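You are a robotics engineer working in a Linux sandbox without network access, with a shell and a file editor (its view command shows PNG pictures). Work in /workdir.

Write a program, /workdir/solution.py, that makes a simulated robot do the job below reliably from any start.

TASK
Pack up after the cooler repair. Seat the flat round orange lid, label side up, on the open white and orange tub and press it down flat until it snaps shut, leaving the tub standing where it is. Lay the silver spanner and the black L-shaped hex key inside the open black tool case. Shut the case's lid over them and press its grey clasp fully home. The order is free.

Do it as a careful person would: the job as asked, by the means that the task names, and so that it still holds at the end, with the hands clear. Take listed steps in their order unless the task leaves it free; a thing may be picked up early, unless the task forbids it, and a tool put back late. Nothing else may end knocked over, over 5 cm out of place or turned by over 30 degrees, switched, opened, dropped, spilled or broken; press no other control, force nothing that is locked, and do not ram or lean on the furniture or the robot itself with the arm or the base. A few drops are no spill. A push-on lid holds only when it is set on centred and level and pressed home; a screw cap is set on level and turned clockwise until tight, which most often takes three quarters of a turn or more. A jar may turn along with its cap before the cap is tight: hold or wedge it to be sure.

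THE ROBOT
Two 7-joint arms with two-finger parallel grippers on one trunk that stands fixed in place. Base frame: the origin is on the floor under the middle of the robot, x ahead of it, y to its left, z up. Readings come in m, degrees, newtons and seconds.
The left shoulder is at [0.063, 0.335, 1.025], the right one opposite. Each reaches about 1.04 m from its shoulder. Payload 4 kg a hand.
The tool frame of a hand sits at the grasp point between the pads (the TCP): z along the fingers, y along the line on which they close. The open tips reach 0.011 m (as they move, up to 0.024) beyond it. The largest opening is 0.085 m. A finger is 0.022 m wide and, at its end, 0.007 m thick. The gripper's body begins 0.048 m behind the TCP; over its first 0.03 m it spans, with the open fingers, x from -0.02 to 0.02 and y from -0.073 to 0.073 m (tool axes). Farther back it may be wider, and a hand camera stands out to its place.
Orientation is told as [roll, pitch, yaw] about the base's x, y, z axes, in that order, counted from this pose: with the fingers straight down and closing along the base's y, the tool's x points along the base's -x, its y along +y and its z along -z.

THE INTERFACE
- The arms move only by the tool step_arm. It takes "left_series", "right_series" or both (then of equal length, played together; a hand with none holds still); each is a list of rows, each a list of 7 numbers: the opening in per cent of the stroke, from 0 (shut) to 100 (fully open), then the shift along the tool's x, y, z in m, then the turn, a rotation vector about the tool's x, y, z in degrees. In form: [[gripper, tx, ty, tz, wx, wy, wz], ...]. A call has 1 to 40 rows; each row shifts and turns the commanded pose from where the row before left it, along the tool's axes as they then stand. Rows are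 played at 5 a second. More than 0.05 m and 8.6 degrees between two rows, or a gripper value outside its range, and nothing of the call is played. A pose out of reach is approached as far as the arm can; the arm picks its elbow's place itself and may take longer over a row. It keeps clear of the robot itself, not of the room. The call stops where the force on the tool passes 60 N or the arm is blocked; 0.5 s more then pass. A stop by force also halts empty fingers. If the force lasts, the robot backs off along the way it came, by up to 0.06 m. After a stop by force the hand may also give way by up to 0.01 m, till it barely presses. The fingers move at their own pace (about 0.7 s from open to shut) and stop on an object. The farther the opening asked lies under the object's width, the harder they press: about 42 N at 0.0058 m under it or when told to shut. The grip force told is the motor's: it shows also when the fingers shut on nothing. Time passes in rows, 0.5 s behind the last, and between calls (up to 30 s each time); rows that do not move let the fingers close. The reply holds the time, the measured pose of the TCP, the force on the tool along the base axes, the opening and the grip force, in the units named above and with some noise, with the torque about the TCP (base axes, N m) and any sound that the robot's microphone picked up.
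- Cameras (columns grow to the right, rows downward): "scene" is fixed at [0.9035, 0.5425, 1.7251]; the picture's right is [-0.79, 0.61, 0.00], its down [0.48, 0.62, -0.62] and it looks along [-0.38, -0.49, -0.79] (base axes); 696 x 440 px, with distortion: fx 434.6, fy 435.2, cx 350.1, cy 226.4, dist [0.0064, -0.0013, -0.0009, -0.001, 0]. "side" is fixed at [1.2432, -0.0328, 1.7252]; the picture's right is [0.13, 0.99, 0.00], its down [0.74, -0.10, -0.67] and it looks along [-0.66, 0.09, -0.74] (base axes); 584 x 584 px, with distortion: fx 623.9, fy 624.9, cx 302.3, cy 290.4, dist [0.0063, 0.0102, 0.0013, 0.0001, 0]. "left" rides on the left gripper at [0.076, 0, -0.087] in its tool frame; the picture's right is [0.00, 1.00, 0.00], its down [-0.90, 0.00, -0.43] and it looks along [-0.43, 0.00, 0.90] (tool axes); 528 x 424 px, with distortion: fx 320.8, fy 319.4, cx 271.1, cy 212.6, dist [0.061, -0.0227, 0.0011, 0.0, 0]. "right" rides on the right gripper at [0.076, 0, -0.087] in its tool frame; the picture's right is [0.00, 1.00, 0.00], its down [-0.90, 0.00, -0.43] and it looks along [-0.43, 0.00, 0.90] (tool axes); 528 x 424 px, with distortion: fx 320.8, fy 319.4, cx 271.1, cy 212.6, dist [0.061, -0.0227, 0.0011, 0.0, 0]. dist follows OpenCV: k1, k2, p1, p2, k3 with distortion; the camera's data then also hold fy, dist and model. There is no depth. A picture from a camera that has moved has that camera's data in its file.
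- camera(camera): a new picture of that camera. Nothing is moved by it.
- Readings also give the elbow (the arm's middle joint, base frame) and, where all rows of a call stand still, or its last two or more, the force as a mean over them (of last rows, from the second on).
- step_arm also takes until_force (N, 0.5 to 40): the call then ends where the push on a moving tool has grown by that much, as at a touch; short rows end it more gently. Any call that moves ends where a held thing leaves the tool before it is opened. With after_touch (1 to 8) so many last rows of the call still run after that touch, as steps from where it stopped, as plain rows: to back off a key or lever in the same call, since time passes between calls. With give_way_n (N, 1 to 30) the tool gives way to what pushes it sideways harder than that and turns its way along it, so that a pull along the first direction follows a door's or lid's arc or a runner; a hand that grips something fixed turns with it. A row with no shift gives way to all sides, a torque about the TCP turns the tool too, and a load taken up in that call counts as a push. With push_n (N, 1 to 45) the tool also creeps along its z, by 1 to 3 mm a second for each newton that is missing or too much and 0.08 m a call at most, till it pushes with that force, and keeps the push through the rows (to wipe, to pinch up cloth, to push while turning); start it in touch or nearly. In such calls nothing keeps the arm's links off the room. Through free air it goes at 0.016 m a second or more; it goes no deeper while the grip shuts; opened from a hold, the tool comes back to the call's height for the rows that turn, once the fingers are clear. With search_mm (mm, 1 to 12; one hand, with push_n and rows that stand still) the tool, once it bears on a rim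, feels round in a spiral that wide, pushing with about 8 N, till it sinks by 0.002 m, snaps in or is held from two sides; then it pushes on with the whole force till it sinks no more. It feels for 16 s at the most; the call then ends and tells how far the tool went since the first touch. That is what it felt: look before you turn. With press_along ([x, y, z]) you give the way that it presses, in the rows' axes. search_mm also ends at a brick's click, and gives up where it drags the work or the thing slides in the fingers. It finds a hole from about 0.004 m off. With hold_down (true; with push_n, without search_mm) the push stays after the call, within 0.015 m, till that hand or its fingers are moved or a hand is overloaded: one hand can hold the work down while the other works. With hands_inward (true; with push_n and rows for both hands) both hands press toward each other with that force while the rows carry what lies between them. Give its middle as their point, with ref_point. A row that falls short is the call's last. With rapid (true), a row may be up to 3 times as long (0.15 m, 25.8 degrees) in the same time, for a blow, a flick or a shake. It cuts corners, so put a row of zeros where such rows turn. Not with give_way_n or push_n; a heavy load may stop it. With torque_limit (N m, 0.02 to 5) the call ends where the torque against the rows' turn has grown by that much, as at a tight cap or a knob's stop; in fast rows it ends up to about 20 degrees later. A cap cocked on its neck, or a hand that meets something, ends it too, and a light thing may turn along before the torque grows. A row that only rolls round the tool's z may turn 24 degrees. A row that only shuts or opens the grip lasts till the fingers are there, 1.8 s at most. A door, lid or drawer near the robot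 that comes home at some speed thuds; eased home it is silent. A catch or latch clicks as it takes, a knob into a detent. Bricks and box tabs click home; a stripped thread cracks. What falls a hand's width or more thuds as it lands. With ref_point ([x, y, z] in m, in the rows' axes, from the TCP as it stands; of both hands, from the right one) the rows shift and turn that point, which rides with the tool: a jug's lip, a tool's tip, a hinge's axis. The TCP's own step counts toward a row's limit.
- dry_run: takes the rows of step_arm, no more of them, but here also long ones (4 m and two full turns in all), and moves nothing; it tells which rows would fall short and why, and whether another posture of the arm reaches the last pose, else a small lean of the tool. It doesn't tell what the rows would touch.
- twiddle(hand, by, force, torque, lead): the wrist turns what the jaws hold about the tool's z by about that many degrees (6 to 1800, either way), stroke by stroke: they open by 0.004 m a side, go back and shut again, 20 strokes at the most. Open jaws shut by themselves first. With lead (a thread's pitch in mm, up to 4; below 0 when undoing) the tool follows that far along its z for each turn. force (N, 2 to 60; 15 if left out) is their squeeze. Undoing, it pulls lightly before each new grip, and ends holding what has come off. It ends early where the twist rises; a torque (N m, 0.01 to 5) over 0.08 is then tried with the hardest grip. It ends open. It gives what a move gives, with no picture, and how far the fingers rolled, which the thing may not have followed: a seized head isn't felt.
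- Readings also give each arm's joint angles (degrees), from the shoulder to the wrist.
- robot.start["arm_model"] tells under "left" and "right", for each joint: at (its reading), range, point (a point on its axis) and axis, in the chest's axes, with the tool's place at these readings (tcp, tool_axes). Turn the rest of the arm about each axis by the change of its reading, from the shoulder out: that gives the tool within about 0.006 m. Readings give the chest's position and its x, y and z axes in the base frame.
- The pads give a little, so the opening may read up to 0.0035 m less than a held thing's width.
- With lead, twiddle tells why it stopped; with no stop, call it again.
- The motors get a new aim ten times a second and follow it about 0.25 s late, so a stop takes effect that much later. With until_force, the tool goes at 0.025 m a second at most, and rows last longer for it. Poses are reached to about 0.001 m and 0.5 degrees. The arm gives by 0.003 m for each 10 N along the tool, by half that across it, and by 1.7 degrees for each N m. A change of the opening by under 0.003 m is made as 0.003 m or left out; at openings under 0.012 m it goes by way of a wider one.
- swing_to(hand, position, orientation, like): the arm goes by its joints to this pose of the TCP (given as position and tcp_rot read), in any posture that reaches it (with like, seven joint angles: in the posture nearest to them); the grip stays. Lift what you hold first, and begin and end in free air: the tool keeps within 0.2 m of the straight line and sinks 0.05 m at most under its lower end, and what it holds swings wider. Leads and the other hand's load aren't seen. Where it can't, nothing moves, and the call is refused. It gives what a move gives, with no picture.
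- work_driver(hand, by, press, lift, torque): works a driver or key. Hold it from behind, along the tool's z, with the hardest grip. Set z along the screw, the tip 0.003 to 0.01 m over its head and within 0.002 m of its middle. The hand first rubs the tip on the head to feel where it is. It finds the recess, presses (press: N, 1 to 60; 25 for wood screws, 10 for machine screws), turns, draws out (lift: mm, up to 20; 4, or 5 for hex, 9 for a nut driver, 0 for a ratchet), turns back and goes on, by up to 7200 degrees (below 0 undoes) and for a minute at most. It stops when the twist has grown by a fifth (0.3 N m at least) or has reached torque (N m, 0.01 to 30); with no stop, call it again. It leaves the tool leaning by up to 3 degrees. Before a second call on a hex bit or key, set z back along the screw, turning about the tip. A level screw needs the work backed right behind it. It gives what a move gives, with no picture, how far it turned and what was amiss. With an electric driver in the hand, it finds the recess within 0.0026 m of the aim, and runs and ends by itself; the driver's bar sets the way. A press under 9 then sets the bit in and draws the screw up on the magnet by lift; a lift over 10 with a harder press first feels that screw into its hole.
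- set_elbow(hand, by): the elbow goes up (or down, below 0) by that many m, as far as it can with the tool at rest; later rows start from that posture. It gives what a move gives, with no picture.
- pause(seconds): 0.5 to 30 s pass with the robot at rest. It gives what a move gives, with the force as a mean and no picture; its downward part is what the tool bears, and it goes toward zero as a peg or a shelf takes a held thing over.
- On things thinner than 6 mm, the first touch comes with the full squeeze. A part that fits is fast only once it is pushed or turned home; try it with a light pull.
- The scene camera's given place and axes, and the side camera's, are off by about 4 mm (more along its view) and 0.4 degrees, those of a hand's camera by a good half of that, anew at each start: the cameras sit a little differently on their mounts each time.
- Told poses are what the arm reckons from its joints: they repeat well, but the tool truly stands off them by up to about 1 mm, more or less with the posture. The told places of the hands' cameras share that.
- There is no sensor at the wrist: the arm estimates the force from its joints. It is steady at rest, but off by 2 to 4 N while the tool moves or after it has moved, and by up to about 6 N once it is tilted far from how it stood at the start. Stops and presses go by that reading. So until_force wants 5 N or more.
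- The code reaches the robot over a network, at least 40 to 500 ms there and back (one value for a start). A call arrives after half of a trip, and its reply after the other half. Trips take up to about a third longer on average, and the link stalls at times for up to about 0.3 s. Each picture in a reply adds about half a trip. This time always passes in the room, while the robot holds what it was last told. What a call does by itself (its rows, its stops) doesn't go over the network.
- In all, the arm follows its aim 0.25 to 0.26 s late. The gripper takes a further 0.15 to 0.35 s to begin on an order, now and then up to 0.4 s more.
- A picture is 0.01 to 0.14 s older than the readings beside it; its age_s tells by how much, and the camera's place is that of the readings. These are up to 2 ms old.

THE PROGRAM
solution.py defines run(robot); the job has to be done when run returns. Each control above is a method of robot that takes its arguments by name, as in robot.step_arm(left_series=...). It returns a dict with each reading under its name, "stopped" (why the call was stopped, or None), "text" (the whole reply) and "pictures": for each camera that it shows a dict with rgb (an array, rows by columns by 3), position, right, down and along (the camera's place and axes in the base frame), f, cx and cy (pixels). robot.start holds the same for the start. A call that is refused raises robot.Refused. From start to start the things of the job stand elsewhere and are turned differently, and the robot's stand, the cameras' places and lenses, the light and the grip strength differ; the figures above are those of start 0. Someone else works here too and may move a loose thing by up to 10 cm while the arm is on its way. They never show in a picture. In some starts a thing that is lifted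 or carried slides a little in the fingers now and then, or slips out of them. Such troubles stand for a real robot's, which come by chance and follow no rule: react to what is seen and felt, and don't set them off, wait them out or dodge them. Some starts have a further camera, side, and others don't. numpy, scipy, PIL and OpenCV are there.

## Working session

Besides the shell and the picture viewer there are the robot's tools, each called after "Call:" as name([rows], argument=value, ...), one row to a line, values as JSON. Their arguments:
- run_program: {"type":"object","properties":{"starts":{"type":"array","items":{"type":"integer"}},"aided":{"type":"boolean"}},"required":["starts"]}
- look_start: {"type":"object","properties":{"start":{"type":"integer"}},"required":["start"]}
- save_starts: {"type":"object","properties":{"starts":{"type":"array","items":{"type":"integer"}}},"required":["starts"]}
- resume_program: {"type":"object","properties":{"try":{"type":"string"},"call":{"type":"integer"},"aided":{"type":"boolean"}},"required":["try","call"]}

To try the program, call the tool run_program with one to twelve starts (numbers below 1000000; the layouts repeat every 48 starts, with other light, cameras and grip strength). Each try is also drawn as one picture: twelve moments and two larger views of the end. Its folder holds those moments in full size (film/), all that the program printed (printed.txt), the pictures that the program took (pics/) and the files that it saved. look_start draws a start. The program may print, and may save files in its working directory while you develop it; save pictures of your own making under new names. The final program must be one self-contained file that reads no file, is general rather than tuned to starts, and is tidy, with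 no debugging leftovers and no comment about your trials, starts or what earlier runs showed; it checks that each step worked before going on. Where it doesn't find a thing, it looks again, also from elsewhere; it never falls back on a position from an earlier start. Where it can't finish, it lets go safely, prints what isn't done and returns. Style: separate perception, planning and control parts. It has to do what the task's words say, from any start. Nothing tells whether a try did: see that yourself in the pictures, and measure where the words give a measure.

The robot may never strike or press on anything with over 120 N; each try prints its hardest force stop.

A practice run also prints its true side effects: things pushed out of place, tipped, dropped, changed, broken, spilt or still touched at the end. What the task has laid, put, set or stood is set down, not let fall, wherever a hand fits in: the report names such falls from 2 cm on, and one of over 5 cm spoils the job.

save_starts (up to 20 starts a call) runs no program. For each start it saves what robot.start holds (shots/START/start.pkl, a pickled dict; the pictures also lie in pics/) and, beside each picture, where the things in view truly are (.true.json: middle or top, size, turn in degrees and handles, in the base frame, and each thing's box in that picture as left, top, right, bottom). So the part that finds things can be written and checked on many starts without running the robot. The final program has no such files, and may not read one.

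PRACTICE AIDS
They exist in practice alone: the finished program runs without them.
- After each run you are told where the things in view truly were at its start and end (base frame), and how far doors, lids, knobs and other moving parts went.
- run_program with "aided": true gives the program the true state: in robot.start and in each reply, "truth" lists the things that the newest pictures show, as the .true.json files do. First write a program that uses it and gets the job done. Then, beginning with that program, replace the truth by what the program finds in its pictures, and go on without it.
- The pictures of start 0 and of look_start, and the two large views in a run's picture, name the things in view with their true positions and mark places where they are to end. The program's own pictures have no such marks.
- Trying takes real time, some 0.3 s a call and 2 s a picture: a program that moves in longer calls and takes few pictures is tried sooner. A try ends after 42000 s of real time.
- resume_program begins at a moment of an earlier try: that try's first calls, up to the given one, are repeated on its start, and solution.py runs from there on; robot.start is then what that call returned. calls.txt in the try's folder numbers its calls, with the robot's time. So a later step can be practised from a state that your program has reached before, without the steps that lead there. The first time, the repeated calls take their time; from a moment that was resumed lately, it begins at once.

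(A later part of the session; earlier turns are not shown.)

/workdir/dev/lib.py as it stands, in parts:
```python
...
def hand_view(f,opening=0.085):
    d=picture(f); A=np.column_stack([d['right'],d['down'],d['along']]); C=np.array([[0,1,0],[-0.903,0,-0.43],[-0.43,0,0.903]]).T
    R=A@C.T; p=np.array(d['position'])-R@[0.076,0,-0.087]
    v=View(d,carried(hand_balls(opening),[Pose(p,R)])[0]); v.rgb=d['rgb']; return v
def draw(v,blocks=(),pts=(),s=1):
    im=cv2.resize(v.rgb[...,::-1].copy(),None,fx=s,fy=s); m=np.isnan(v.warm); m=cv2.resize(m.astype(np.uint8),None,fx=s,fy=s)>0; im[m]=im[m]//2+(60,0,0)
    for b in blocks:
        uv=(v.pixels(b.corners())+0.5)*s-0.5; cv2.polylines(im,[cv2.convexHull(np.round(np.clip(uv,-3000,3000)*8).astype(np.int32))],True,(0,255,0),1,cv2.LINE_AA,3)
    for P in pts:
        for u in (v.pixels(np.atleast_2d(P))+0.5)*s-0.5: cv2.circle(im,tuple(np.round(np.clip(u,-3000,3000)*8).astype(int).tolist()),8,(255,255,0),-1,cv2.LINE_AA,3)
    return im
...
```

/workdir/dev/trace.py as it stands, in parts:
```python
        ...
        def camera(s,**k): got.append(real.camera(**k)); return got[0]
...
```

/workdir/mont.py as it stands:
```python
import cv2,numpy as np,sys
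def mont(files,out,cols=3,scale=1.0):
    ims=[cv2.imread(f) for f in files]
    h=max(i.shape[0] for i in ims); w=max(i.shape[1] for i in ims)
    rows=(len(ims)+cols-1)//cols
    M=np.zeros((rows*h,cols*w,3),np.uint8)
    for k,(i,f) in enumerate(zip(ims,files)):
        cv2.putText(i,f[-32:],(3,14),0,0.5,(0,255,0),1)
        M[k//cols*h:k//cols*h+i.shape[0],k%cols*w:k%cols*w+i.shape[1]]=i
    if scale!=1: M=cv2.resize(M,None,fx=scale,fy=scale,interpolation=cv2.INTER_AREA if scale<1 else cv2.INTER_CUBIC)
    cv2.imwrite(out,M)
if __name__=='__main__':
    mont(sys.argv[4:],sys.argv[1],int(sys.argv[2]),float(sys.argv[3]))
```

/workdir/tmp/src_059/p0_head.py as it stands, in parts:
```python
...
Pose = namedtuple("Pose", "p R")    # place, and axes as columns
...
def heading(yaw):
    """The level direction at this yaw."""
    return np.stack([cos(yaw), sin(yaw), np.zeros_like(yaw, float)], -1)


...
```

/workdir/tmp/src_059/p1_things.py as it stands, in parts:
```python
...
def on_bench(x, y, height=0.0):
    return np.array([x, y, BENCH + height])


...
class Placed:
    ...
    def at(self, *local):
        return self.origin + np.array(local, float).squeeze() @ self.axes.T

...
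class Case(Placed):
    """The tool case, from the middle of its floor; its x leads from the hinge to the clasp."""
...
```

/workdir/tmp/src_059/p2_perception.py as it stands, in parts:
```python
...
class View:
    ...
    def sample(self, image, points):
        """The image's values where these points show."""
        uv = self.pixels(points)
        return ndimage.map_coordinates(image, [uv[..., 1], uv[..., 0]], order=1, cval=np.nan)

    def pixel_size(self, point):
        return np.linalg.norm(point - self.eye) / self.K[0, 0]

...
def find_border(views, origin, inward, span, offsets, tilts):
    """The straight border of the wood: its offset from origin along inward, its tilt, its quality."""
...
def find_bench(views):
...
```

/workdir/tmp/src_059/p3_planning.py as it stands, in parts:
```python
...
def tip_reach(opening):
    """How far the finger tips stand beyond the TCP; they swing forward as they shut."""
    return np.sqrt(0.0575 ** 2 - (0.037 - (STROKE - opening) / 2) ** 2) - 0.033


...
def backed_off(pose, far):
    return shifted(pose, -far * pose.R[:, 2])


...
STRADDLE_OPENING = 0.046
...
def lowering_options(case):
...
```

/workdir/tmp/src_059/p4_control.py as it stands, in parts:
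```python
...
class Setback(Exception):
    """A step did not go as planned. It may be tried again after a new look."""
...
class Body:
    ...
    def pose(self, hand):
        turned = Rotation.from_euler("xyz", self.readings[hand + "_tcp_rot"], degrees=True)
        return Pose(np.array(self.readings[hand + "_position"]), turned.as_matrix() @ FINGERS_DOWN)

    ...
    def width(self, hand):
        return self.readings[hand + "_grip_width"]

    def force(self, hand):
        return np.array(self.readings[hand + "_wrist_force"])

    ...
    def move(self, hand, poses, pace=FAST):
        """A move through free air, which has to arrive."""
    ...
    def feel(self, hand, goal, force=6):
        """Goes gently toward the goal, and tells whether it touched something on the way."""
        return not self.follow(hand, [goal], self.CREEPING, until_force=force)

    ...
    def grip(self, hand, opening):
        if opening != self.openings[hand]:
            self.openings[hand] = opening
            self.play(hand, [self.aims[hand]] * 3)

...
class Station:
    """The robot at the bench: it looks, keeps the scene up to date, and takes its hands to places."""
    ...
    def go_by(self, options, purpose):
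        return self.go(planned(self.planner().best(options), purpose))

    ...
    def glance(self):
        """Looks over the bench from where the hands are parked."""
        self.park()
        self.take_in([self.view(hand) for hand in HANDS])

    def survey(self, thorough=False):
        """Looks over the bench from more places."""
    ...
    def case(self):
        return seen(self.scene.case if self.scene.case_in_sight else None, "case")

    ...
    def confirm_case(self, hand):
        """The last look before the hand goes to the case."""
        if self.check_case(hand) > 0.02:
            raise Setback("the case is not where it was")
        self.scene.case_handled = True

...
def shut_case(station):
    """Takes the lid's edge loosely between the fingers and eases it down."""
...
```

View /workdir/tmp/m1.png

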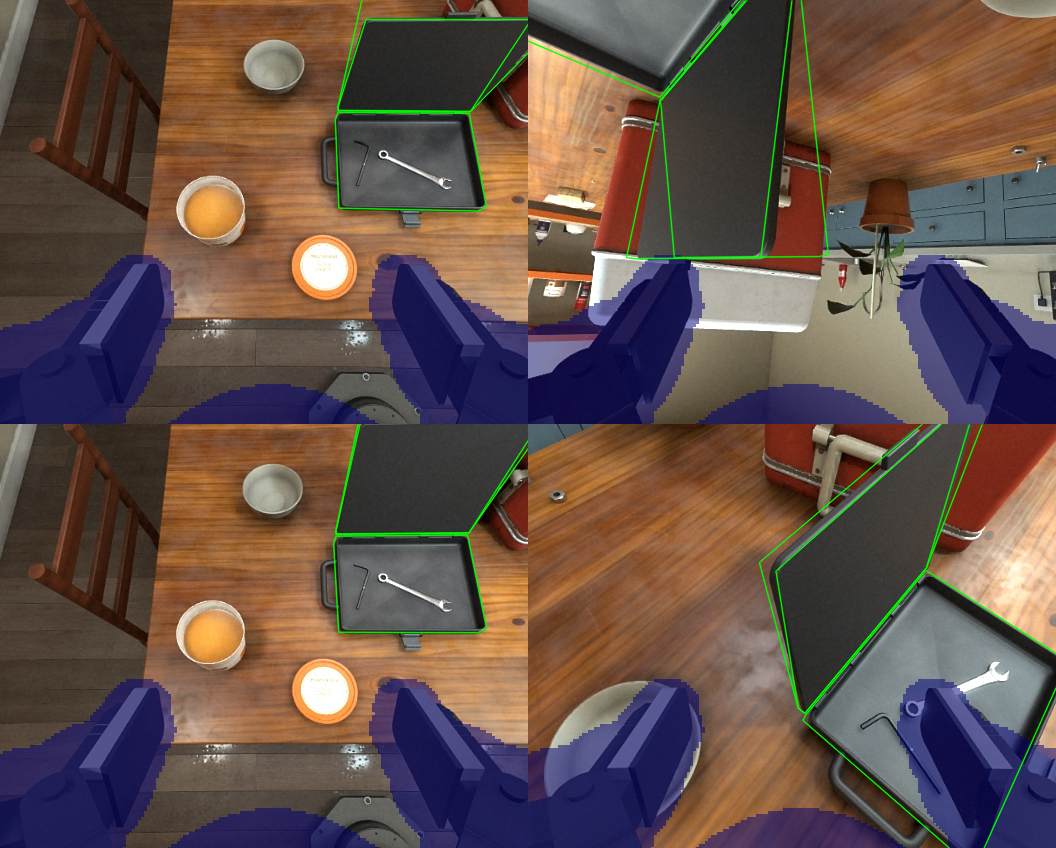

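```bash
cd /workdir && cat dev/x_seal.py dev/x_unplain.py dev/mkscene.py dev/trace.py mk.sh; ls dev
```

```text
def run(robot):
    robot.start.setdefault('pictures',{})
    station=Station(robot); body=station.body; scene=station.scene=unplain(_pickle.loads(_b64.b64decode(_SC)))
    print('->',carry_out(station,seal_tub))

def unplain(x):
    if isinstance(x,tuple) and x[0]=='obj': o=object.__new__(globals()[x[1]]); vars(o).update(unplain(x[2])); return o
    if isinstance(x,tuple) and x[0]=='kind': return {k.name:k for k in TOOLS}[x[1]]
    if isinstance(x,tuple) and x[0]=='dict': return {unplain(k):unplain(v) for k,v in x[1]}
    if isinstance(x,list): return [unplain(v) for v in x]
    return x
import sys,pickle,base64
sc,Q=pickle.load(open(f'/workdir/runs/{sys.argv[1]}/scenes.pkl','rb'))[int(sys.argv[2])]
open('/workdir/tmp/x_scene.py','w').write(f'\nimport base64 as _b64\n_SC={base64.b64encode(pickle.dumps(sc))!r}\n')


# ---- development tracing
import json as _json, pickle as _pickle, time as _time, traceback as _tb, sys as _sys
_log=open('trace.txt','w'); _views=[]; _T={}; _n=[0]
def _where():
    return '<'.join([f.name for f in _tb.extract_stack()[:-2] if f.name not in('play','follow','run','<module>','attempt','_run','_run_code','_run_module_as_main')][::-1][:3])
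def _brief(reply):
    o=''
    for t in reply.get('truth',[]):
        k=t['name']+(' body' if t['name']=='tool case' and 'top' not in t else ''); v=[t.get(x) for x in('centre','yaw','tilt','now') if x in t]
        if k not in _T or str(_T[k][0])!=str(v): o+=f' | {k[-9:]} {v}'.replace(', ',' ')
        _T[k]=(v,t)
    return o
_note=Body.note
def _traced_note(self,reply):
    old=self.readings; _note(self,reply); _n[0]+=1
    h=max(HANDS,key=lambda h:np.abs(np.subtract(reply[h+'_joint angles'],old[h+'_joint angles'])).sum()+1000*abs(reply[h+'_grip_width']-old[h+'_grip_width']))
    print(_n[0],f"{reply['clock']:.0f}",_where(),h[0],reply[h+'_position'],'F',reply[h+'_wrist_force'],'w',reply[h+'_grip_width'],(reply['stopped'] or '')[:70],re.findall(r'heard: .*',reply['text']) or '',_brief(reply),file=_log,flush=True)
Body.note=_traced_note
_vinit=View.__init__
def _traced_view(station,camera):
    self=station.body; real=self.robot; got=[]
    class Spy:
        Refused=real.Refused
        def camera(s,**k): got.append(real.camera(**k)); return got[0]
    def init(v,picture,*a): _vinit(v,picture,*a); got[1:]=a[:1]
    self.robot=Spy(); View.__init__=init
    try: v=_view(station,camera)
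    finally: self.robot=real; View.__init__=_vinit
    _n[0]+=1; print(_n[0],"VIEW",len(_views),camera,_where()[:30],_brief(got[0]),file=_log,flush=True)
    _views.append(dict(call=_n[0],camera=camera,where=_where(),balls=got[1],eye=v.eye,truth={k:x[1] for k,x in _T.items()},seen=[t['name'] for t in got[0].get('truth',[])])); _pickle.dump(_views,open('views.pkl','wb'))
    return v
_view=Station.view; Station.view=_traced_view
def _show(x):
    if isinstance(x,Placed): return f"{x.origin[:2].round(4)} {wrapped(x.yaw):.1f} {getattr(x,'opening','')}{'?' if getattr(x,'opening_in_doubt',0) else ''}{getattr(x,'level','')}"
    if isinstance(x,Mount): return f'{(x.shift*1000).round(1)} {x.quality:.2f}'
    if isinstance(x,Option): return f"{x.hand} {x.cost:.2f} "+str({k:np.round(v,2).tolist() for k,v in vars(x).items() if k in('leans','lean','side','back','off_middle')})
    return str(np.round(x,4)) if isinstance(x,np.ndarray) else str(x)[:80]
def _spy(name):
    f=globals()[name]
    def g(*a,**k):
        t=_time.process_time(); r=f(*a,**k); print('     ',name,_show(r),f'{_time.process_time()-t:.1f}s',file=_log,flush=True); return r
    globals()[name]=g
for _f in [n for n in list(globals()) if n.startswith(('find_','plan_')) and n not in('find_border','find_circle','find_mount','find_lying_lid')]: _spy(_f)
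def _plain(x):
    if isinstance(x,(Placed,Block,Scene)): return ('obj',type(x).__name__,_plain(vars(x)))
    if isinstance(x,ToolKind): return ('kind',x.name)
    if isinstance(x,dict): return ('dict',[(_plain(k),_plain(v)) for k,v in x.items()])
    if isinstance(x,list): return [_plain(v) for v in x]
    return x
_withdraw=Station.withdraw; _dumps=[]
def _traced_withdraw(self):
    print('      SETBACK',len(_dumps),_sys.exc_info()[1],file=_log,flush=True)
    _dumps.append((_plain(self.scene),{h:self.body.posture(h) for h in HANDS})); _pickle.dump(_dumps,open('scenes.pkl','wb')); _withdraw(self)
Station.withdraw=_traced_withdraw
_hl=has_left
def has_left(before,after,case):
    r=_hl(before,after,case)
    if r: print('      has_left',file=_log,flush=True)
    return r
#!/bin/bash
cd /workdir; cat src/p*.py "$@" > solution.py; python3 -m pyflakes solution.py 2>/dev/null | head; python3 -c "import ast;ast.parse(open('solution.py').read())"
base.py
diag.py
e1.py
e12.py
e13.py
e14.py
e15.py
e16.py
e17.py
e18.py
e19.py
e2.py
e20.py
e21.py
e3.py
e4.py
e5.py
e6.py
e7.py
e8.py
ed.py
j1.py
j2.py
j3.py
j4.py
lay.py
lib.py
mk_caseset.py
mk_incase.py
mk_lidset.py
mk_span.py
mk_toolset.py
mkscene.py
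sum.py
t_38.py
t_cal.py
t_carry.py
t_case.py
t_case2.py
t_clasp.py
t_close.py
t_close2.py
t_close3.py
t_cool.py
t_crop.py
t_end.py
t_ev.py
t_feat.py
t_fit.py
t_fit2.py
t_fixed.py
t_flap.py
t_flip.py
t_fp.py
t_hand.py
t_incase.py
t_last.py
t_lay.py
t_lean.py
t_left.py
t_left2.py
t_left3.py
t_left78.py
t_lid.py
t_lidfeat.py
t_mount.py
t_mount2.py
t_mount3.py
t_open.py
t_over.py
t_plan.py
t_press.py
t_px.py
t_round.py
t_seat.py
t_show.py
t_show_in.py
t_span.py
t_stray.py
t_survey.py
t_tools.py
t_tools2.py
t_tools3.py
t_tri.py
t_tubcheck.py
t_wedge.py
t_why.py
trace.py
x_brief.py
x_clasp.py
x_cock.py
x_drop.py
x_far.py
x_flip.py
x_return.py
x_seal.py
x_stiff.py
x_swing.py
x_unplain.py
```

```bash
cd /workdir && sed -n 1,330p src/p3*.py
```

```text
# ================================================================ planning

STROKE = 0.085      # the gripper's largest opening


def tip_reach(opening):
    """How far the finger tips stand beyond the TCP; they swing forward as they shut."""
    return np.sqrt(0.0575 ** 2 - (0.037 - (STROKE - opening) / 2) ** 2) - 0.033


FINGER_BALLS = 10   # so many of a hand's balls, the first ones, are its fingers


def hand_balls(opening):
    """Balls (x, y, z, radius in the tool's axes) that fill the hand up to the wrist."""
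    tip, half = tip_reach(opening), opening / 2
    finger = [(x, half + 0.004, tip - back, 0.007) for x in (-0.005, 0.005) for back in (0.007, 0.019)]
    finger += [(0, half + 0.008, tip - 0.033, 0.013)]
    linkage = [(0, half + 0.015, tip - 0.05, 0.018), (0, 0.039 + 0.38 * half, -0.052, 0.02),
               (0, 0.046 + 0.15 * half, -0.075, 0.019), (0.056, 0.027, -0.15, 0.024)]
    middle = [(0, 0, -0.07, 0.028), (-0.04, 0, -0.1, 0.024), (0.081, 0, -0.097, 0.026),
              (0.056, 0, -0.15, 0.024), (0, 0, -0.31, 0.06)]
    middle += [(0, 0, z, 0.043) for z in (-0.11, -0.145, -0.18, -0.215, -0.255)]
    mirror = np.array([1, -1, 1, 1])
    return np.vstack([finger, finger * mirror, linkage, linkage * mirror, middle])


def carried(balls, poses):
    """The balls in the base frame, for each of these poses of the tool."""
    places, axes = np.array([pose.p for pose in poses]), np.array([pose.R for pose in poses])
    centres = places[:, None] + np.einsum("nij,bj->nbi", axes, balls[:, :3])
    return np.concatenate([centres, np.broadcast_to(balls[:, 3:], (*centres.shape[:2], 1))], -1)


class Arm:
    """One arm's kinematics, from the model that the robot gives. Joint angles are in radians."""
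    WRIST = 0.31    # from the wrist's middle to the TCP

    def __init__(self, start, hand):
        model, chest = start["arm_model"][hand], np.array(start["chest axes"]).T
        origin = np.array(start["chest position"])
        self.zero = np.radians(model["at"])
        self.low, self.high = np.radians(model["range"]).T
        self.points = np.array(model["point"]) @ chest.T + origin
        self.axes = np.array([unit(axis) for axis in model["axis"]]) @ chest.T
        self.tool = Pose(chest @ model["tcp"] + origin,
                         Rotation.from_matrix(chest @ np.array(model["tool_axes"]).T).as_matrix())
        self.cross = np.array([np.cross(np.eye(3), axis) for axis in self.axes])
        self.shoulder = self.points[1]

    def forward(self, q):
        """The tool's pose, and a point on each joint's axis and that axis."""
        d = (q - self.zero)[:, None, None]
        turns = np.eye(3) + np.sin(d) * self.cross + (1 - np.cos(d)) * self.cross @ self.cross
        R, t = np.eye(3), np.zeros(3)
        points, axes = np.empty((7, 3)), np.empty((7, 3))
        for i in range(7):
            points[i], axes[i] = R @ self.points[i] + t, R @ self.axes[i]
            R = R @ turns[i]
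            t = points[i] - R @ self.points[i]
        return Pose(R @ self.tool.p + t, R @ self.tool.R), points, axes

    def link_balls(self, q):
        """Balls that fill the forearm and the outer part of the upper arm."""
        _, points, _ = self.forward(q)
        centres = np.vstack([np.linspace(points[5], points[3], 7)[1:], np.linspace(points[3], points[1], 8)[1:5]])
        return np.column_stack([centres, np.full(len(centres), 0.055)])

    def balls(self, q, hand):
        """The hand's balls and the links', in this posture."""
        return np.vstack([carried(hand, [self.forward(q)[0]])[0], self.link_balls(q)])

    def stretch(self, poses):
        """How far the wrist is from the shoulder, for each pose."""
        return np.linalg.norm([pose.p - self.WRIST * pose.R[:, 2] - self.shoulder for pose in poses], axis=1)

    def give(self, point):
        """How far the arm gives for each newton at this point: the farther out, the softer it is."""
        return 0.0019 * level_gap(point, self.shoulder) ** 2

    def firmest_push(self, point):
        """The force that the arm can keep up there; where it gives by more, it counts as blocked."""
        return 0.039 / self.give(point)

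    def solve(self, goal, q, rounds=25):
        """The posture near q that reaches the pose, whatever the joints' ranges; or None."""
        for _ in range(rounds):
            pose, points, axes = self.forward(q)
            error = np.r_[goal.p - pose.p, 0.3 * Rotation.from_matrix(goal.R @ pose.R.T).as_rotvec()]
            if error @ error < 1e-7:
                return q
            J = np.vstack([np.cross(axes, pose.p - points).T, 0.3 * axes.T])
            change = J.T @ np.linalg.solve(J @ J.T + 1e-4 * np.eye(6), error)
            q = q + change * min(1, 0.5 / np.abs(change).max())
        return None

    def within(self, q, spare=0.07):
        return q is not None and (q > self.low + spare).all() and (q < self.high - spare).all()

    def follow(self, q, poses):
        """The postures that the arm runs through along these poses, or None if it cannot."""
        postures = []
        for pose in poses:
            before, q = q, self.solve(pose, q, 12)
            if not self.within(q) or np.abs(q - before).max() > 0.7:
                return None
            postures.append(q)
        return postures

    def strain(self, q):
        """How awkward a posture is: near the joints' ends, twisted, or with a straight wrist."""
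        nearness = np.minimum(q - self.low, self.high - q)
        return (2 * np.sum(np.maximum(0.4 - nearness, 0) ** 2) + 0.1 * q[2] ** 2 + 0.015 * (q[4] ** 2 + q[6] ** 2)
                + max(0.3 - abs(q[5]), 0))

    def postures(self, pose):
        """Different postures that reach the pose with the elbow up, the easiest first."""
        wrist = pose.p - self.WRIST * pose.R[:, 2] - self.shoulder
        found = []
        for twist, (roll, bend) in itertools.product((0, -0.7, 0.7), ((0, 1), (1.6, 1.2), (-1.6, 1.2), (0, -0.7))):
            q = np.array([-np.arctan2(wrist[1], wrist[0]) + twist, 0.4, twist, 1.5, roll, bend, 0.0])
            spin = self.forward(q)[0].R.T @ pose.R[:, 0]
            q[6] = np.arctan2(spin[1], spin[0])
            q = self.solve(pose, q)
            if q is not None:
                q = (q + np.pi) % (2 * np.pi) - np.pi
                if self.within(q) and all(np.abs(q - other).max() > 0.25 for other in found):
                    found.append(q)
        return sorted(found, key=self.strain)


class Option:
    """One way to do a step: a hand, the poses it goes through, and what that costs.

    touches names the things that the fingers may touch, ignores those left out of the check.
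    load holds balls for what the hand carries. begun tells that the hand is in the first pose
    already. Further details become attributes.
    """

    def __init__(self, cost, hand, poses, opening=0.0, touches=(), ignores=(), load=None, begun=False, **details):
        self.cost, self.hand, self.poses, self.opening = cost, hand, poses, opening
        self.touches, self.ignores, self.load, self.begun = touches, ignores, load, begun
        self.postures = self.route = None   # filled in by the planner; no route means a straight way
        vars(self).update(details)

    def resembles(self, other):
        mine, its = self.poses[0], other.poses[0]
        return (self.hand == other.hand and np.linalg.norm(mine.p - its.p) < 0.04
                and np.linalg.norm(turn_between(mine.R, its.R)) < 12)


def loaded_hand(opening, load):
    """A hand's balls with its load's put first, and how many of them are meant to touch things."""
    balls = hand_balls(opening)
    return (balls, FINGER_BALLS) if load is None else (np.vstack([load, balls]), FINGER_BALLS + len(load))


class Planner:
    """Picks among options those that the arm reaches clear of everything, and finds the way there."""
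    ENOUGH_ROOM = 0.025
    TRAVEL_ROOMS = (0.06, 0.02)     # the room that is wished for on the way, and the least
    TIGHT_ROOMS = (0.012, 0.004, -0.004, -0.02)     # the blocks and balls are larger than what they stand for
    LONGEST, SHORTEST = 0.726, 0.25     # from shoulder to wrist

    def __init__(self, arms, scene, postures, failed=()):
        self.arms, self.postures, self.failed, self.reserved = arms, dict(postures), failed, {}
        self.blocks, self.travel_rooms = scene.blocks(), self.TRAVEL_ROOMS
        self.blocks["pole"] = Block((-0.05, 0, 1.3), (0, 0, 0.6), radius=0.03, margin=0.015)
        self.blocks["platform"] = Block((0.05, 0, 0.7), (0.125, 0.46, 0.04), margin=0.015)
        for hand, arm in arms.items():
            self.blocks[hand + " shoulder"] = Block(arm.shoulder - 0.14 * UP, (0, 0, 0.16), radius=0.05)

    def supposing(self, hand, q):
        """A planner for the time when this arm stands in that posture."""
        later = copy.copy(self)
        later.postures = {**self.postures, hand: q}
        return later

    def with_blocks(self, changes):
        """A planner for the time when these things stand elsewhere, or are gone (None)."""
        later = copy.copy(self)
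        later.blocks = {name: block for name, block in {**self.blocks, **changes}.items() if block}
        return later

    def squeezing(self):
        """A planner for a move that has to be made, even if the way is tight."""
        later = copy.copy(self)
        later.travel_rooms = self.TIGHT_ROOMS
        return later

    def reserving(self, plan):
        """A planner for the other arm, which keeps out of all the room that this plan needs."""
        later, arm = copy.copy(self), self.arms[plan.hand]
        balls = loaded_hand(plan.opening, plan.load)[0]
        postures = [self.postures[plan.hand], *plan.postures[::3], plan.postures[-1]]
        later.reserved = {plan.hand: np.vstack([arm.balls(q, balls) for q in postures])}
        return later

    def other_arm(self, hand):
        other = other_hand(hand)
        if other in self.reserved:
            return self.reserved[other]
        return self.arms[other].balls(self.postures[other], hand_balls(STROKE / 2))

    def gaps(self, balls, other_arm, touching=0, touches=(), ignores=()):
        """Things by poses: the clearance of these balls (poses by balls by 4), whose first ones may touch some."""
        flat = balls.reshape(-1, 4)
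        to_arm = cdist(flat[:, :3], other_arm[:, :3]) - flat[:, 3:] - other_arm[:, 3]
        gaps = [to_arm.reshape(len(balls), -1).min(1) - 0.015]
        for name, block in self.blocks.items():
            if name not in ignores:
                mine = balls[:, touching:] if name in touches else balls
                gaps.append((block.distance(mine[..., :3]) - mine[..., 3]).min(1) - block.margin)
        return np.array(gaps)

    def room(self, balls, other_arm):
        return self.gaps(balls, other_arm).min()

    def hand_gaps(self, option, poses, other_arm):
        balls, touching = loaded_hand(option.opening, option.load)
        return self.gaps(carried(balls, poses), other_arm, touching, option.touches, option.ignores)

    def crowding(self, room):
        """What it costs to have so little room."""
        return np.where(room > 0, 1.5 * np.maximum(1 - room / self.ENOUGH_ROOM, 0) ** 2, np.inf)

    def within_reach(self, option):
        stretch = self.arms[option.hand].stretch(option.poses)
        return self.SHORTEST < stretch.min() and stretch.max() < self.LONGEST

    def ranked(self, options, others):
        """The options that are in reach and clear of everything, the cheapest first."""
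        queue = sorted((option.cost, i, False, option) for i, option in enumerate(options))
        while queue:
            _, i, checked, option = heapq.heappop(queue)
            if checked:
                yield option
            elif self.within_reach(option):
                gaps = self.hand_gaps(option, traced(option.poses), others[option.hand])
                if option.begun:    # what is too near already only must not come nearer
                    gaps += np.maximum(0.004 - gaps[:, :1], 0)
                if gaps.min() > 0:
                    stretch = self.arms[option.hand].stretch(option.poses).max()
                    option.cost += self.crowding(gaps.min()) + 15 * max(stretch - 0.7, 0)
                    option.cost += 0.6 * sum(map(option.resembles, self.failed))
                    heapq.heappush(queue, (option.cost, i, True, option))

    def plans(self, options, tries=40):
        """The options that can be done, the best first, each with its postures and route."""
        others = {hand: self.other_arm(hand) for hand in HANDS}
        ready = []
        for option in itertools.chain(itertools.islice(self.ranked(options, others), tries), [None]):
            ready.sort(key=lambda plan: plan.cost)
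            while ready and (option is None or ready[0].cost < option.cost + 0.2 or len(ready) > 7):
                plan = ready.pop(0)
                if plan.route is None or self.find_route(plan, others[plan.hand]):
                    yield plan
            if option and self.find_postures(option, others[option.hand]):
                ready.append(option)

    def best(self, options):
        return next(self.plans(options), None)

    def travelling_hand(self, option):
        """Empty hands travel open, so that their camera sees."""
        return loaded_hand(STROKE if option.load is None else option.opening, option.load)[0]

    def clear_on_the_way(self, hand, postures, balls, other_arm, wanted):
        """Whether a way keeps its distance; near its ends, no more than the ends have is asked."""
        rooms = np.array([self.room(self.arms[hand].balls(q, balls)[None], other_arm) for q in postures])
        count = np.arange(len(rooms))
        asked = np.minimum(rooms[0] + 0.003 * count, rooms[-1] + 0.003 * count[::-1]) - 0.004
        return rooms[-1] > 0 and (rooms > np.minimum(asked, wanted)).all()

    def first_postures(self, option, other_arm):
        """Postures in the option's first pose, each with whether it takes a swing to get there."""
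        arm, now = self.arms[option.hand], self.postures[option.hand]
        if option.begun:
            return [(now, False)]
        firsts = [(q, True) for q in arm.postures(option.poses[0])[:4]]
        straight = arm.follow(now, between(arm.forward(now)[0], option.poses[0], 0.03, 8))
        if straight and self.clear_on_the_way(option.hand, [now] + straight, self.travelling_hand(option),
                                              other_arm, self.TRAVEL_ROOMS[0]):
            firsts.insert(0, (straight[-1], False))
        return firsts

    def find_postures(self, option, other_arm):
        arm, now = self.arms[option.hand], self.postures[option.hand]
        way, found = traced(option.poses), []
        for first, swung in self.first_postures(option, other_arm):
            postures = arm.follow(first, way)
            if postures and self.room(np.array([arm.link_balls(q) for q in postures]), other_arm) > 0.01:
                travel = swung * (0.25 + 0.04 * np.abs(first - now).max()) * (1 if option.load is None else 4)
                found.append((max(map(arm.strain, postures)) + travel, postures, [] if swung else None))
        if found:
            strain, option.postures, option.route = min(found, key=lambda entry: entry[0])
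            option.cost += strain
        return bool(found)

    def find_route(self, option, other_arm):
        return any(self.find_roomy_route(option, other_arm, wanted) for wanted in self.travel_rooms)

    def find_roomy_route(self, option, other_arm, wanted):
        """Postures to swing through to the option's first one: directly, or by way of higher ones."""
        hand, arm = option.hand, self.arms[option.hand]
        start, goal = self.postures[hand], option.postures[0]
        balls = self.travelling_hand(option)

        def raised(q):
            pose = arm.forward(q)[0]
            shifts = [0.1 * UP, -0.1 * pose.R[:, 2], 0.2 * UP - 0.06 * pose.R[:, 2], (1.27 - pose.p[2]) * UP]
            ways = [arm.follow(q, between(pose, shifted(pose, shift), 0.05, 90)) for shift in shifts]
            return [way[-1] for way in ways if way]

        def drawn_in(q):
            return np.array([q[0], -0.2, 0.0, 1.3, q[4], np.clip(q[5], -1.3, 1.3), q[6]])

        nodes = [start, goal] + raised(start) + raised(goal) + [drawn_in(start), drawn_in(goal)]
        queue, done = [(0.0, [0])], set()
        while queue:
            length, path = heapq.heappop(queue)
            if path[-1] in done:
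                continue
            if len(path) > 1:
                a, b = nodes[path[-2]], nodes[path[-1]]
                steps = np.linspace(a, b, int(np.abs(b - a).max() / 0.07) + 2)
                if not self.clear_on_the_way(hand, steps, balls, other_arm, wanted):
                    continue
            done.add(path[-1])
            if path[-1] == 1:
```

```bash
cd /workdir && cat > dev/x_shut.py <<'E'


def run(robot):
    robot.start.setdefault('pictures',{})
    station=Station(robot); body=station.body; scene=station.scene
    station.survey()
    print('case',scene.case.origin,scene.case.yaw,scene.case.opening)
    plan = station.go_by(lowering_options(scene.case), "reach the case's lid")
    hand, (_, astride, *arc, sliding_off, away) = plan.hand, plan.poses
    print(hand,plan.cost,[p.p.round(3).tolist() for p in plan.poses],astride.R.round(2))
    def shot(t):
        r=robot.camera(camera=hand); robot.camera(camera='scene')
        print(t,body.pose(hand).p,body.aims[hand].p.round(4),body.force(hand),body.width(hand),[(x['name'],x['now']) for x in r.get('truth',[]) if 'now' in x])
    station.confirm_case(hand)
    print('case',scene.case.origin,scene.case.yaw,scene.case.opening)
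    body.move(hand, [backed_off(astride, 0.035)], body.BRISK); shot('before')
    print(body.feel(hand, astride, 8)); shot('astride')
    body.grip(hand, plan.opening); shot('grip')
    for p in arc[:3]:
        body.move(hand, [p], 0.006); shot('arc')
E
./mk.sh dev/x_shut.py
```

```text
(no output)
```

Call:
resume_program(try="059_start38", call=142, aided=true)

```text
start 38: the program ran to its end; ended at 253 s after 31 calls; force stops 0; side effects: none; picture: runs/060_start38/film.png
truly, at the start (base frame, m): hand cleaner tub middle [0.605, 0.463, 0.925], turned 161.0 degrees; spanner middle [0.722, -0.491, 0.883], turned -85.0 degrees; tool case top [0.725, 0.105, 0.884], turned 179.0 degrees; hex key middle [0.513, -0.151, 0.882], turned -35.0 degrees; tool case lid middle [0.831, 0.104, 1.01], turned to 92.1 degrees (shut 0.0, open 105.0); tool case clasp middle [0.607, 0.106, 0.889], turned to 75.0 degrees (shut 0.0, open 75.0)
truly, at the end (base frame, m): hand cleaner tub middle [0.605, 0.463, 0.925], turned 161.0 degrees; spanner middle [0.711, 0.086, 0.887], turned -118.0 degrees; tool case top [0.725, 0.105, 0.884], turned 179.0 degrees; hex key middle [0.726, 0.196, 0.886], turned -20.0 degrees; tool case lid middle [0.854, 0.103, 1.006], turned to 105.0 degrees (shut 0.0, open 105.0); tool case clasp middle [0.608, 0.106, 0.889], turned to 75.0 degrees (shut 0.0, open 75.0); tool case middle [0.722, 0.123, 0.893], turned 179.0 degrees; stoneware bowl middle [0.93, 0.36, 0.903], turned -90.0 degrees; lid middle [0.52, 0.27, 0.885], turned -90.0 degrees; plain end carrying handle middle [0.951, -0.047, 0.942], turned to -0.0 degrees (shut 0.0, open 168.0)
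truly, parts that move: tool case lid turns from 0 (shut) to 105 (open) degrees: 92.1 at the start, 92.1 to 105 on the way, 105 at the end; tool case clasp turns from 0 (shut) to 75 (open) degrees: 75 at the start, 75 to 75 on the way, 75 at the end; cooler latch turns from 0 (shut) to 90 (open) degrees: -0 at the start, -0 to -0 on the way, -0 at the end; cooler lid turns from 0 (shut) to 100 (open) degrees: -0 at the start, -0 to -0 on the way, -0 at the end; plain end carrying handle turns from 0 (shut) to 168 (open) degrees: -0 at the start, -0 to -0 on the way, -0 at the end
case [0.72576801 0.10480849 0.88      ] 179.9 90.0
left 1.060354081502953 [[0.814, 0.292, 1.128], [0.855, 0.233, 1.072], [0.832, 0.243, 1.079], [0.813, 0.245, 1.08], [0.788, 0.242, 1.076], [0.763, 0.238, 1.068], [0.739, 0.234, 1.056], [0.716, 0.23, 1.04], [0.696, 0.227, 1.021], [0.68, 0.224, 0.998], [0.667, 0.222, 0.972], [0.659, 0.22, 0.945], [0.659, 0.246, 0.945], [0.623, 0.298, 0.994]] [[-0.45  0.77  0.45]
 [ 0.43  0.63 -0.65]
 [-0.78 -0.1  -0.62]]
case [0.72726801 0.10530849 0.88      ] 179.9 90.0
before [0.8383 0.2561 1.0928] [0.8388 0.256  1.0939] [ 0.7  1.3 -0.4] 0.0853 [('tool case lid', 92.1), ('tool case clasp', 75.0), ('plain end carrying handle', -0.0)]
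False
astride [0.8538 0.2337 1.0725] [0.8546 0.2334 1.0724] [0.6 1.3 0. ] 0.0853 [('tool case lid', 92.1), ('tool case clasp', 75.0), ('plain end carrying handle', -0.0)]
grip [0.8538 0.234  1.0723] [0.8546 0.2334 1.0724] [ 0.5  1.2 -0.1] 0.0465 [('tool case lid', 105.0), ('tool case clasp', 75.0), ('plain end carrying handle', -0.0)]
arc [0.8306 0.2438 1.0783] [0.832  0.2432 1.0793] [ 0.8 -0.5  0.6] 0.0465 [('tool case lid', 105.0), ('tool case clasp', 75.0), ('plain end carrying handle', -0.0)]
arc [0.8122 0.2459 1.0786] [0.8131 0.2453 1.0796] [ 1.7  0.9 -1.1] 0.0465 [('tool case lid', 105.0), ('tool case clasp', 75.0), ('plain end carrying handle', -0.0)]
arc [0.7863 0.2429 1.0754] [0.7877 0.2422 1.0758] [ 0.9  0.6 -0.8] 0.0465 [('tool case lid', 105.0), ('tool case clasp', 75.0), ('plain end carrying handle', -0.0)]
```

```bash
cd /workdir && ls runs/060_start38/pics | grep left.png; cd runs/060_start38/pics; F=$(ls *left.png | tail -6); python3 /workdir/mont.py /workdir/tmp/m1.png 3 0.9 $F
```

```text
170_left.png
176_left.png
184_left.png
186_left.png
189_left.png
192_left.png
195_left.png
198_left.png
201_left.png
```

View /workdir/tmp/m1.png

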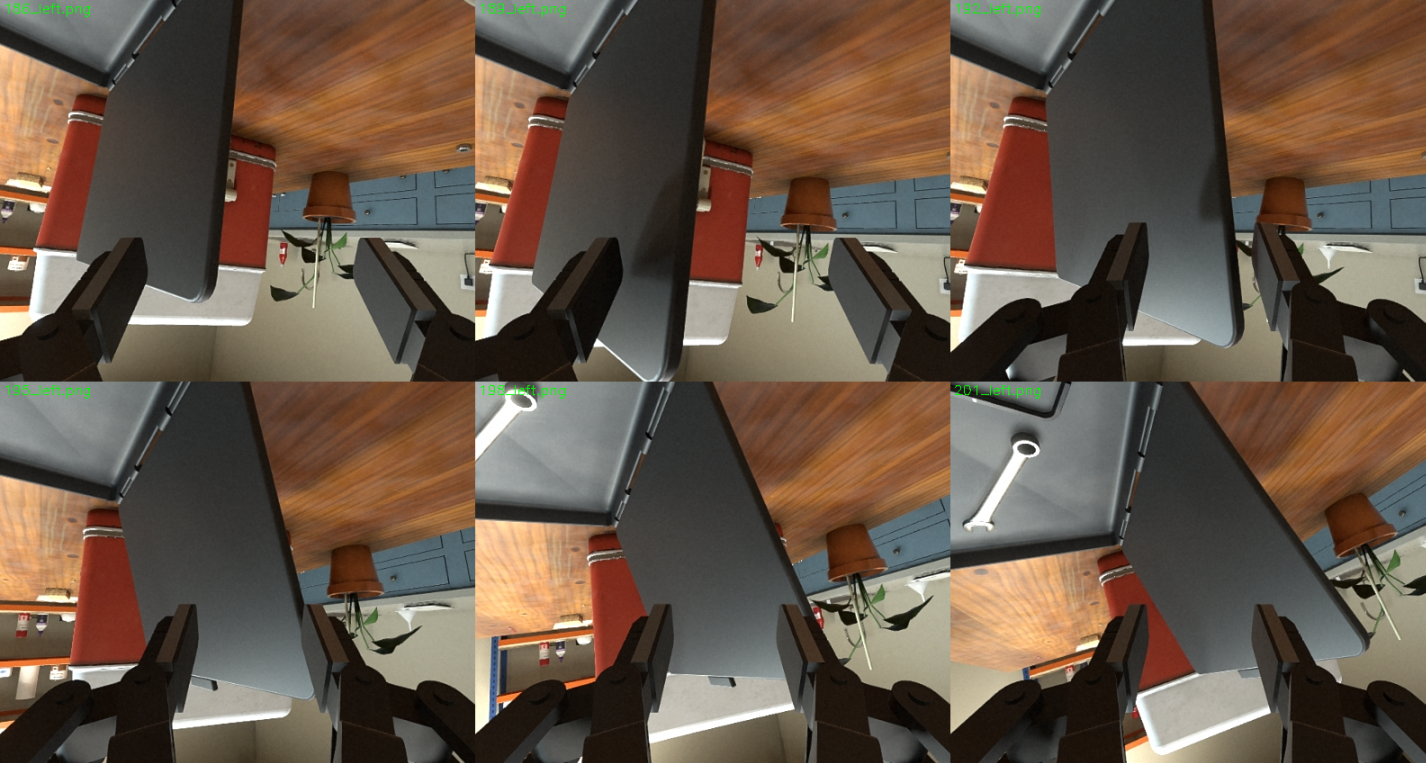

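```bash
cd /workdir && PYTHONPATH=. python3 - <<'E'
from dev.ed import sub
sub('p3','''        tcp = edge + (STRADDLE_OPENING / 2 - play) * y + (depth - tip_reach(STRADDLE_OPENING)) * z
        poses.append(Pose(tcp, np.column_stack([np.cross(flip * y, z), flip * y, z])))
''','''        tips = edge + np.outer([-play, STRADDLE_OPENING - play], y) + depth * z
        tips -= max(((tips - edge) @ outward).max() + 0.01, 0) * outward    # both have to reach in past the edge
        tcp = tips.mean(0) - tip_reach(STRADDLE_OPENING) * z
        poses.append(Pose(tcp, np.column_stack([np.cross(flip * y, z), flip * y, z])))
''')
sub('p4','''    scene.case = Case(*scene.case.origin[:2], scene.case.yaw, 0)

''','''    scene.case = Case(*scene.case.origin[:2], scene.case.yaw, 0)
    station.glance()
    if station.case().opening > 0:
        station.failed.append(plan)
        raise Setback("the case's lid did not come down")

''')
sub('p4','''        shut_case(station)
        return False
''','''        shut_case(station)
''')
E
cat > dev/t_46.py <<'E'
exec(open('/workdir/dev/lib.py').read())
warnings.simplefilter('ignore')
P='/workdir/runs/059_start46/pics/'
V=[hand_view(P+f+'.png') for f in('009_left','010_right','014_left')]
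print(find_border(V, on_bench(0, 0), heading(0), (-0.6, 0.6),np.arange(0.15, 0.7, 0.004), range(-6, 7, 2)))
bench=find_bench(V); print(bench.origin,bench.yaw)
pts=[bench.at(0,-y,0) for y in np.arange(0,1.4,0.03)]
tr=[on_bench(0.28,y) for y in np.arange(-0.7,0.7,0.1)]
out=[draw(v,(),[np.array(pts),np.array(tr)]) for v in V]
cv2.imwrite('/workdir/tmp/m1.png',np.hstack(out))
E
python3 dev/t_46.py; cat runs/059_start46/printed.txt | cut -c1-200 | head -8
```

```text
(np.float64(0.4352500000000003), np.float64(-0.125), np.float32(0.40378094))
[0.43665499 0.64399847 0.88      ] -0.125
setback: the case is not where it was
setback: the left arm was stopped: stopped (left hand): the force on the tool passed its limit at 66 N (the readings are from after the stop); the commanded pose is now the measured one
setback: the right arm was stopped: stopped (right hand): the force on the tool passed its limit at 61 N (the readings are from after the stop); the commanded pose is now the measured one
setback: the left arm was stopped: stopped (left hand): the force on the tool passed its limit at 69 N (the readings are from after the stop); the commanded pose is now the measured one
setback: the right arm was stopped: stopped (right hand): the force on the tool passed its limit at 62 N (the readings are from after the stop); the commanded pose is now the measured one
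setback: the left arm was stopped: stopped (left hand): the force on the tool passed its limit at 72 N (the readings are from after the stop); the commanded pose is now the measured one
setback: the left arm was stopped: stopped (left hand): the force on the tool passed its limit at 65 N (the readings are from after the stop); the commanded pose is now the measured one
setback: the right arm was stopped: stopped (right hand): the force on the tool passed its limit at 71 N (the readings are from after the stop); the commanded pose is now the measured one
```

View /workdir/tmp/m1.png

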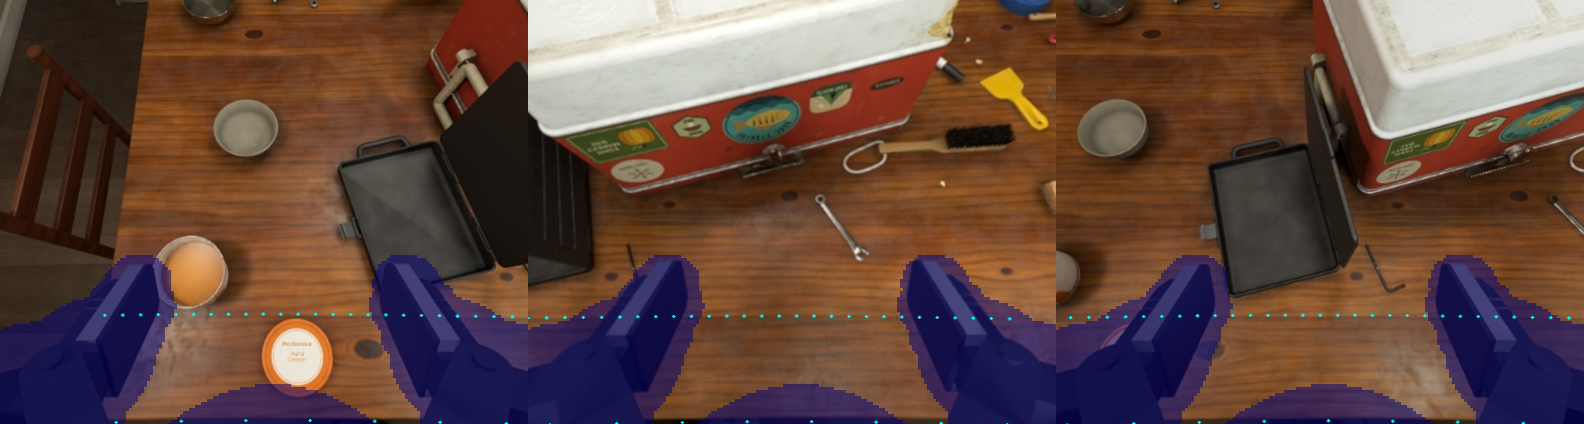

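```bash
cd /workdir && cat > dev/t_edge.py <<'E'
exec(open('/workdir/dev/lib.py').read())
warnings.simplefilter('ignore')
def stats(V,x):
    o=[]
    for v in V:
        line=on_bench(x,0)+np.arange(-0.6,0.6,0.01)[:,None]*np.array([0,1,0]); g=2*v.pixel_size(on_bench(x,0))*heading(0)
        r=[]
        for im in(v.warm,v.tint):
            w,f,far=v.sample(im,np.stack([line+g,line-g,line-8*g])); ok=np.isfinite(w+f)
            r+=[np.percentile(w[ok],[20,50]).round(2).tolist(),np.percentile(np.fmax(f,far)[ok],[50,80]).round(2).tolist()] if ok.sum()>5 else []
        o.append(r)
    return o
for n in range(36,48):
    P=f'/workdir/runs/059_start{n}/pics/'
    fs=[f for f in sorted(glob.glob(P+'*.png')) if ('left' in f or 'right' in f) and '000_' not in f][:3]
    V=[hand_view(f) for f in fs]
    x,t,q=find_border(V, on_bench(0, 0), heading(0), (-0.6, 0.6),np.arange(0.15, 0.7, 0.004), range(-6, 7, 2))
    print(n,round(x,3),t,round(q,2),stats(V[:2],x))
E
python3 dev/t_edge.py; ls shots | tr '\n' ' '
```

```text
36 0.432 -0.1875 0.92 [[[0.74, 0.94], [0.28, 0.31], [0.69, 0.89], [0.33, 0.35]], [[0.73, 0.79], [0.26, 0.29], [0.7, 0.79], [0.42, 0.55]]]
37 0.432 0.0625 0.88 [[[0.92, 1.01], [0.43, 0.45], [0.72, 0.91], [0.58, 0.64]], [[0.69, 0.74], [0.2, 0.21], [0.81, 0.85], [0.29, 0.34]]]
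38 0.431 0.0 0.89 [[[0.81, 0.94], [0.35, 0.37], [0.56, 0.89], [0.48, 0.52]], [[0.65, 0.73], [0.22, 0.23], [0.71, 0.79], [0.31, 0.39]]]
39 0.48 -0.0625 1.26 [[[0.84, 0.96], [0.27, 0.29], [0.57, 0.78], [0.41, 0.45]], [[0.71, 0.76], [0.21, 0.24], [0.74, 0.82], [0.41, 0.46]]]
40 0.381 -0.0625 0.77 [[[0.89, 1.01], [0.4, 0.44], [0.76, 1.0], [0.52, 0.54]], [[0.79, 0.91], [0.36, 0.37], [0.54, 0.69], [0.42, 0.51]]]
41 0.431 0.0625 0.87 [[[1.0, 1.06], [0.43, 0.45], [0.74, 1.0], [0.62, 0.66]], [[0.7, 0.79], [0.27, 0.32], [0.73, 0.85], [0.37, 0.42]]]
42 0.481 -0.0625 1.21 [[[1.02, 1.11], [0.46, 0.57], [0.8, 0.9], [0.91, 1.07]], [[0.5, 0.73], [0.25, 0.26], [0.8, 0.87], [0.42, 0.47]]]
43 0.38 -0.0625 0.69 [[[0.85, 0.93], [0.32, 0.35], [0.68, 0.9], [0.39, 0.41]], [[0.73, 0.85], [0.27, 0.29], [0.52, 0.67], [0.34, 0.36]]]
44 0.431 0.1875 0.83 [[[0.9, 1.0], [0.31, 0.33], [0.58, 0.88], [0.34, 0.35]], [[0.52, 0.68], [0.26, 0.27], [0.78, 0.85], [0.35, 0.42]]]
45 0.381 -0.4375 0.58 [[[0.71, 0.75], [0.3, 0.32], [0.79, 0.88], [0.35, 0.37]], [[0.62, 0.75], [0.34, 0.37], [0.47, 0.66], [0.49, 0.57]]]
46 0.435 -0.125 0.4 [[[0.71, 1.13], [0.95, 1.09], [0.59, 0.95], [0.88, 1.06]], [[1.02, 1.05], [0.83, 0.89], [0.87, 0.94], [0.83, 0.94]]]
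47 0.432 -0.3125 0.89 [[[0.89, 0.94], [0.37, 0.4], [0.79, 0.89], [0.45, 0.47]], [[0.77, 0.81], [0.43, 0.46], [0.72, 0.79], [0.7, 0.73]]]
0 1 10 11 12 13 14 15 16 17 18 19 2 20 21 22 23 24 25 26 27 28 29 3 30 31 32 33 34 35 4 5 6 7 8 9 
```

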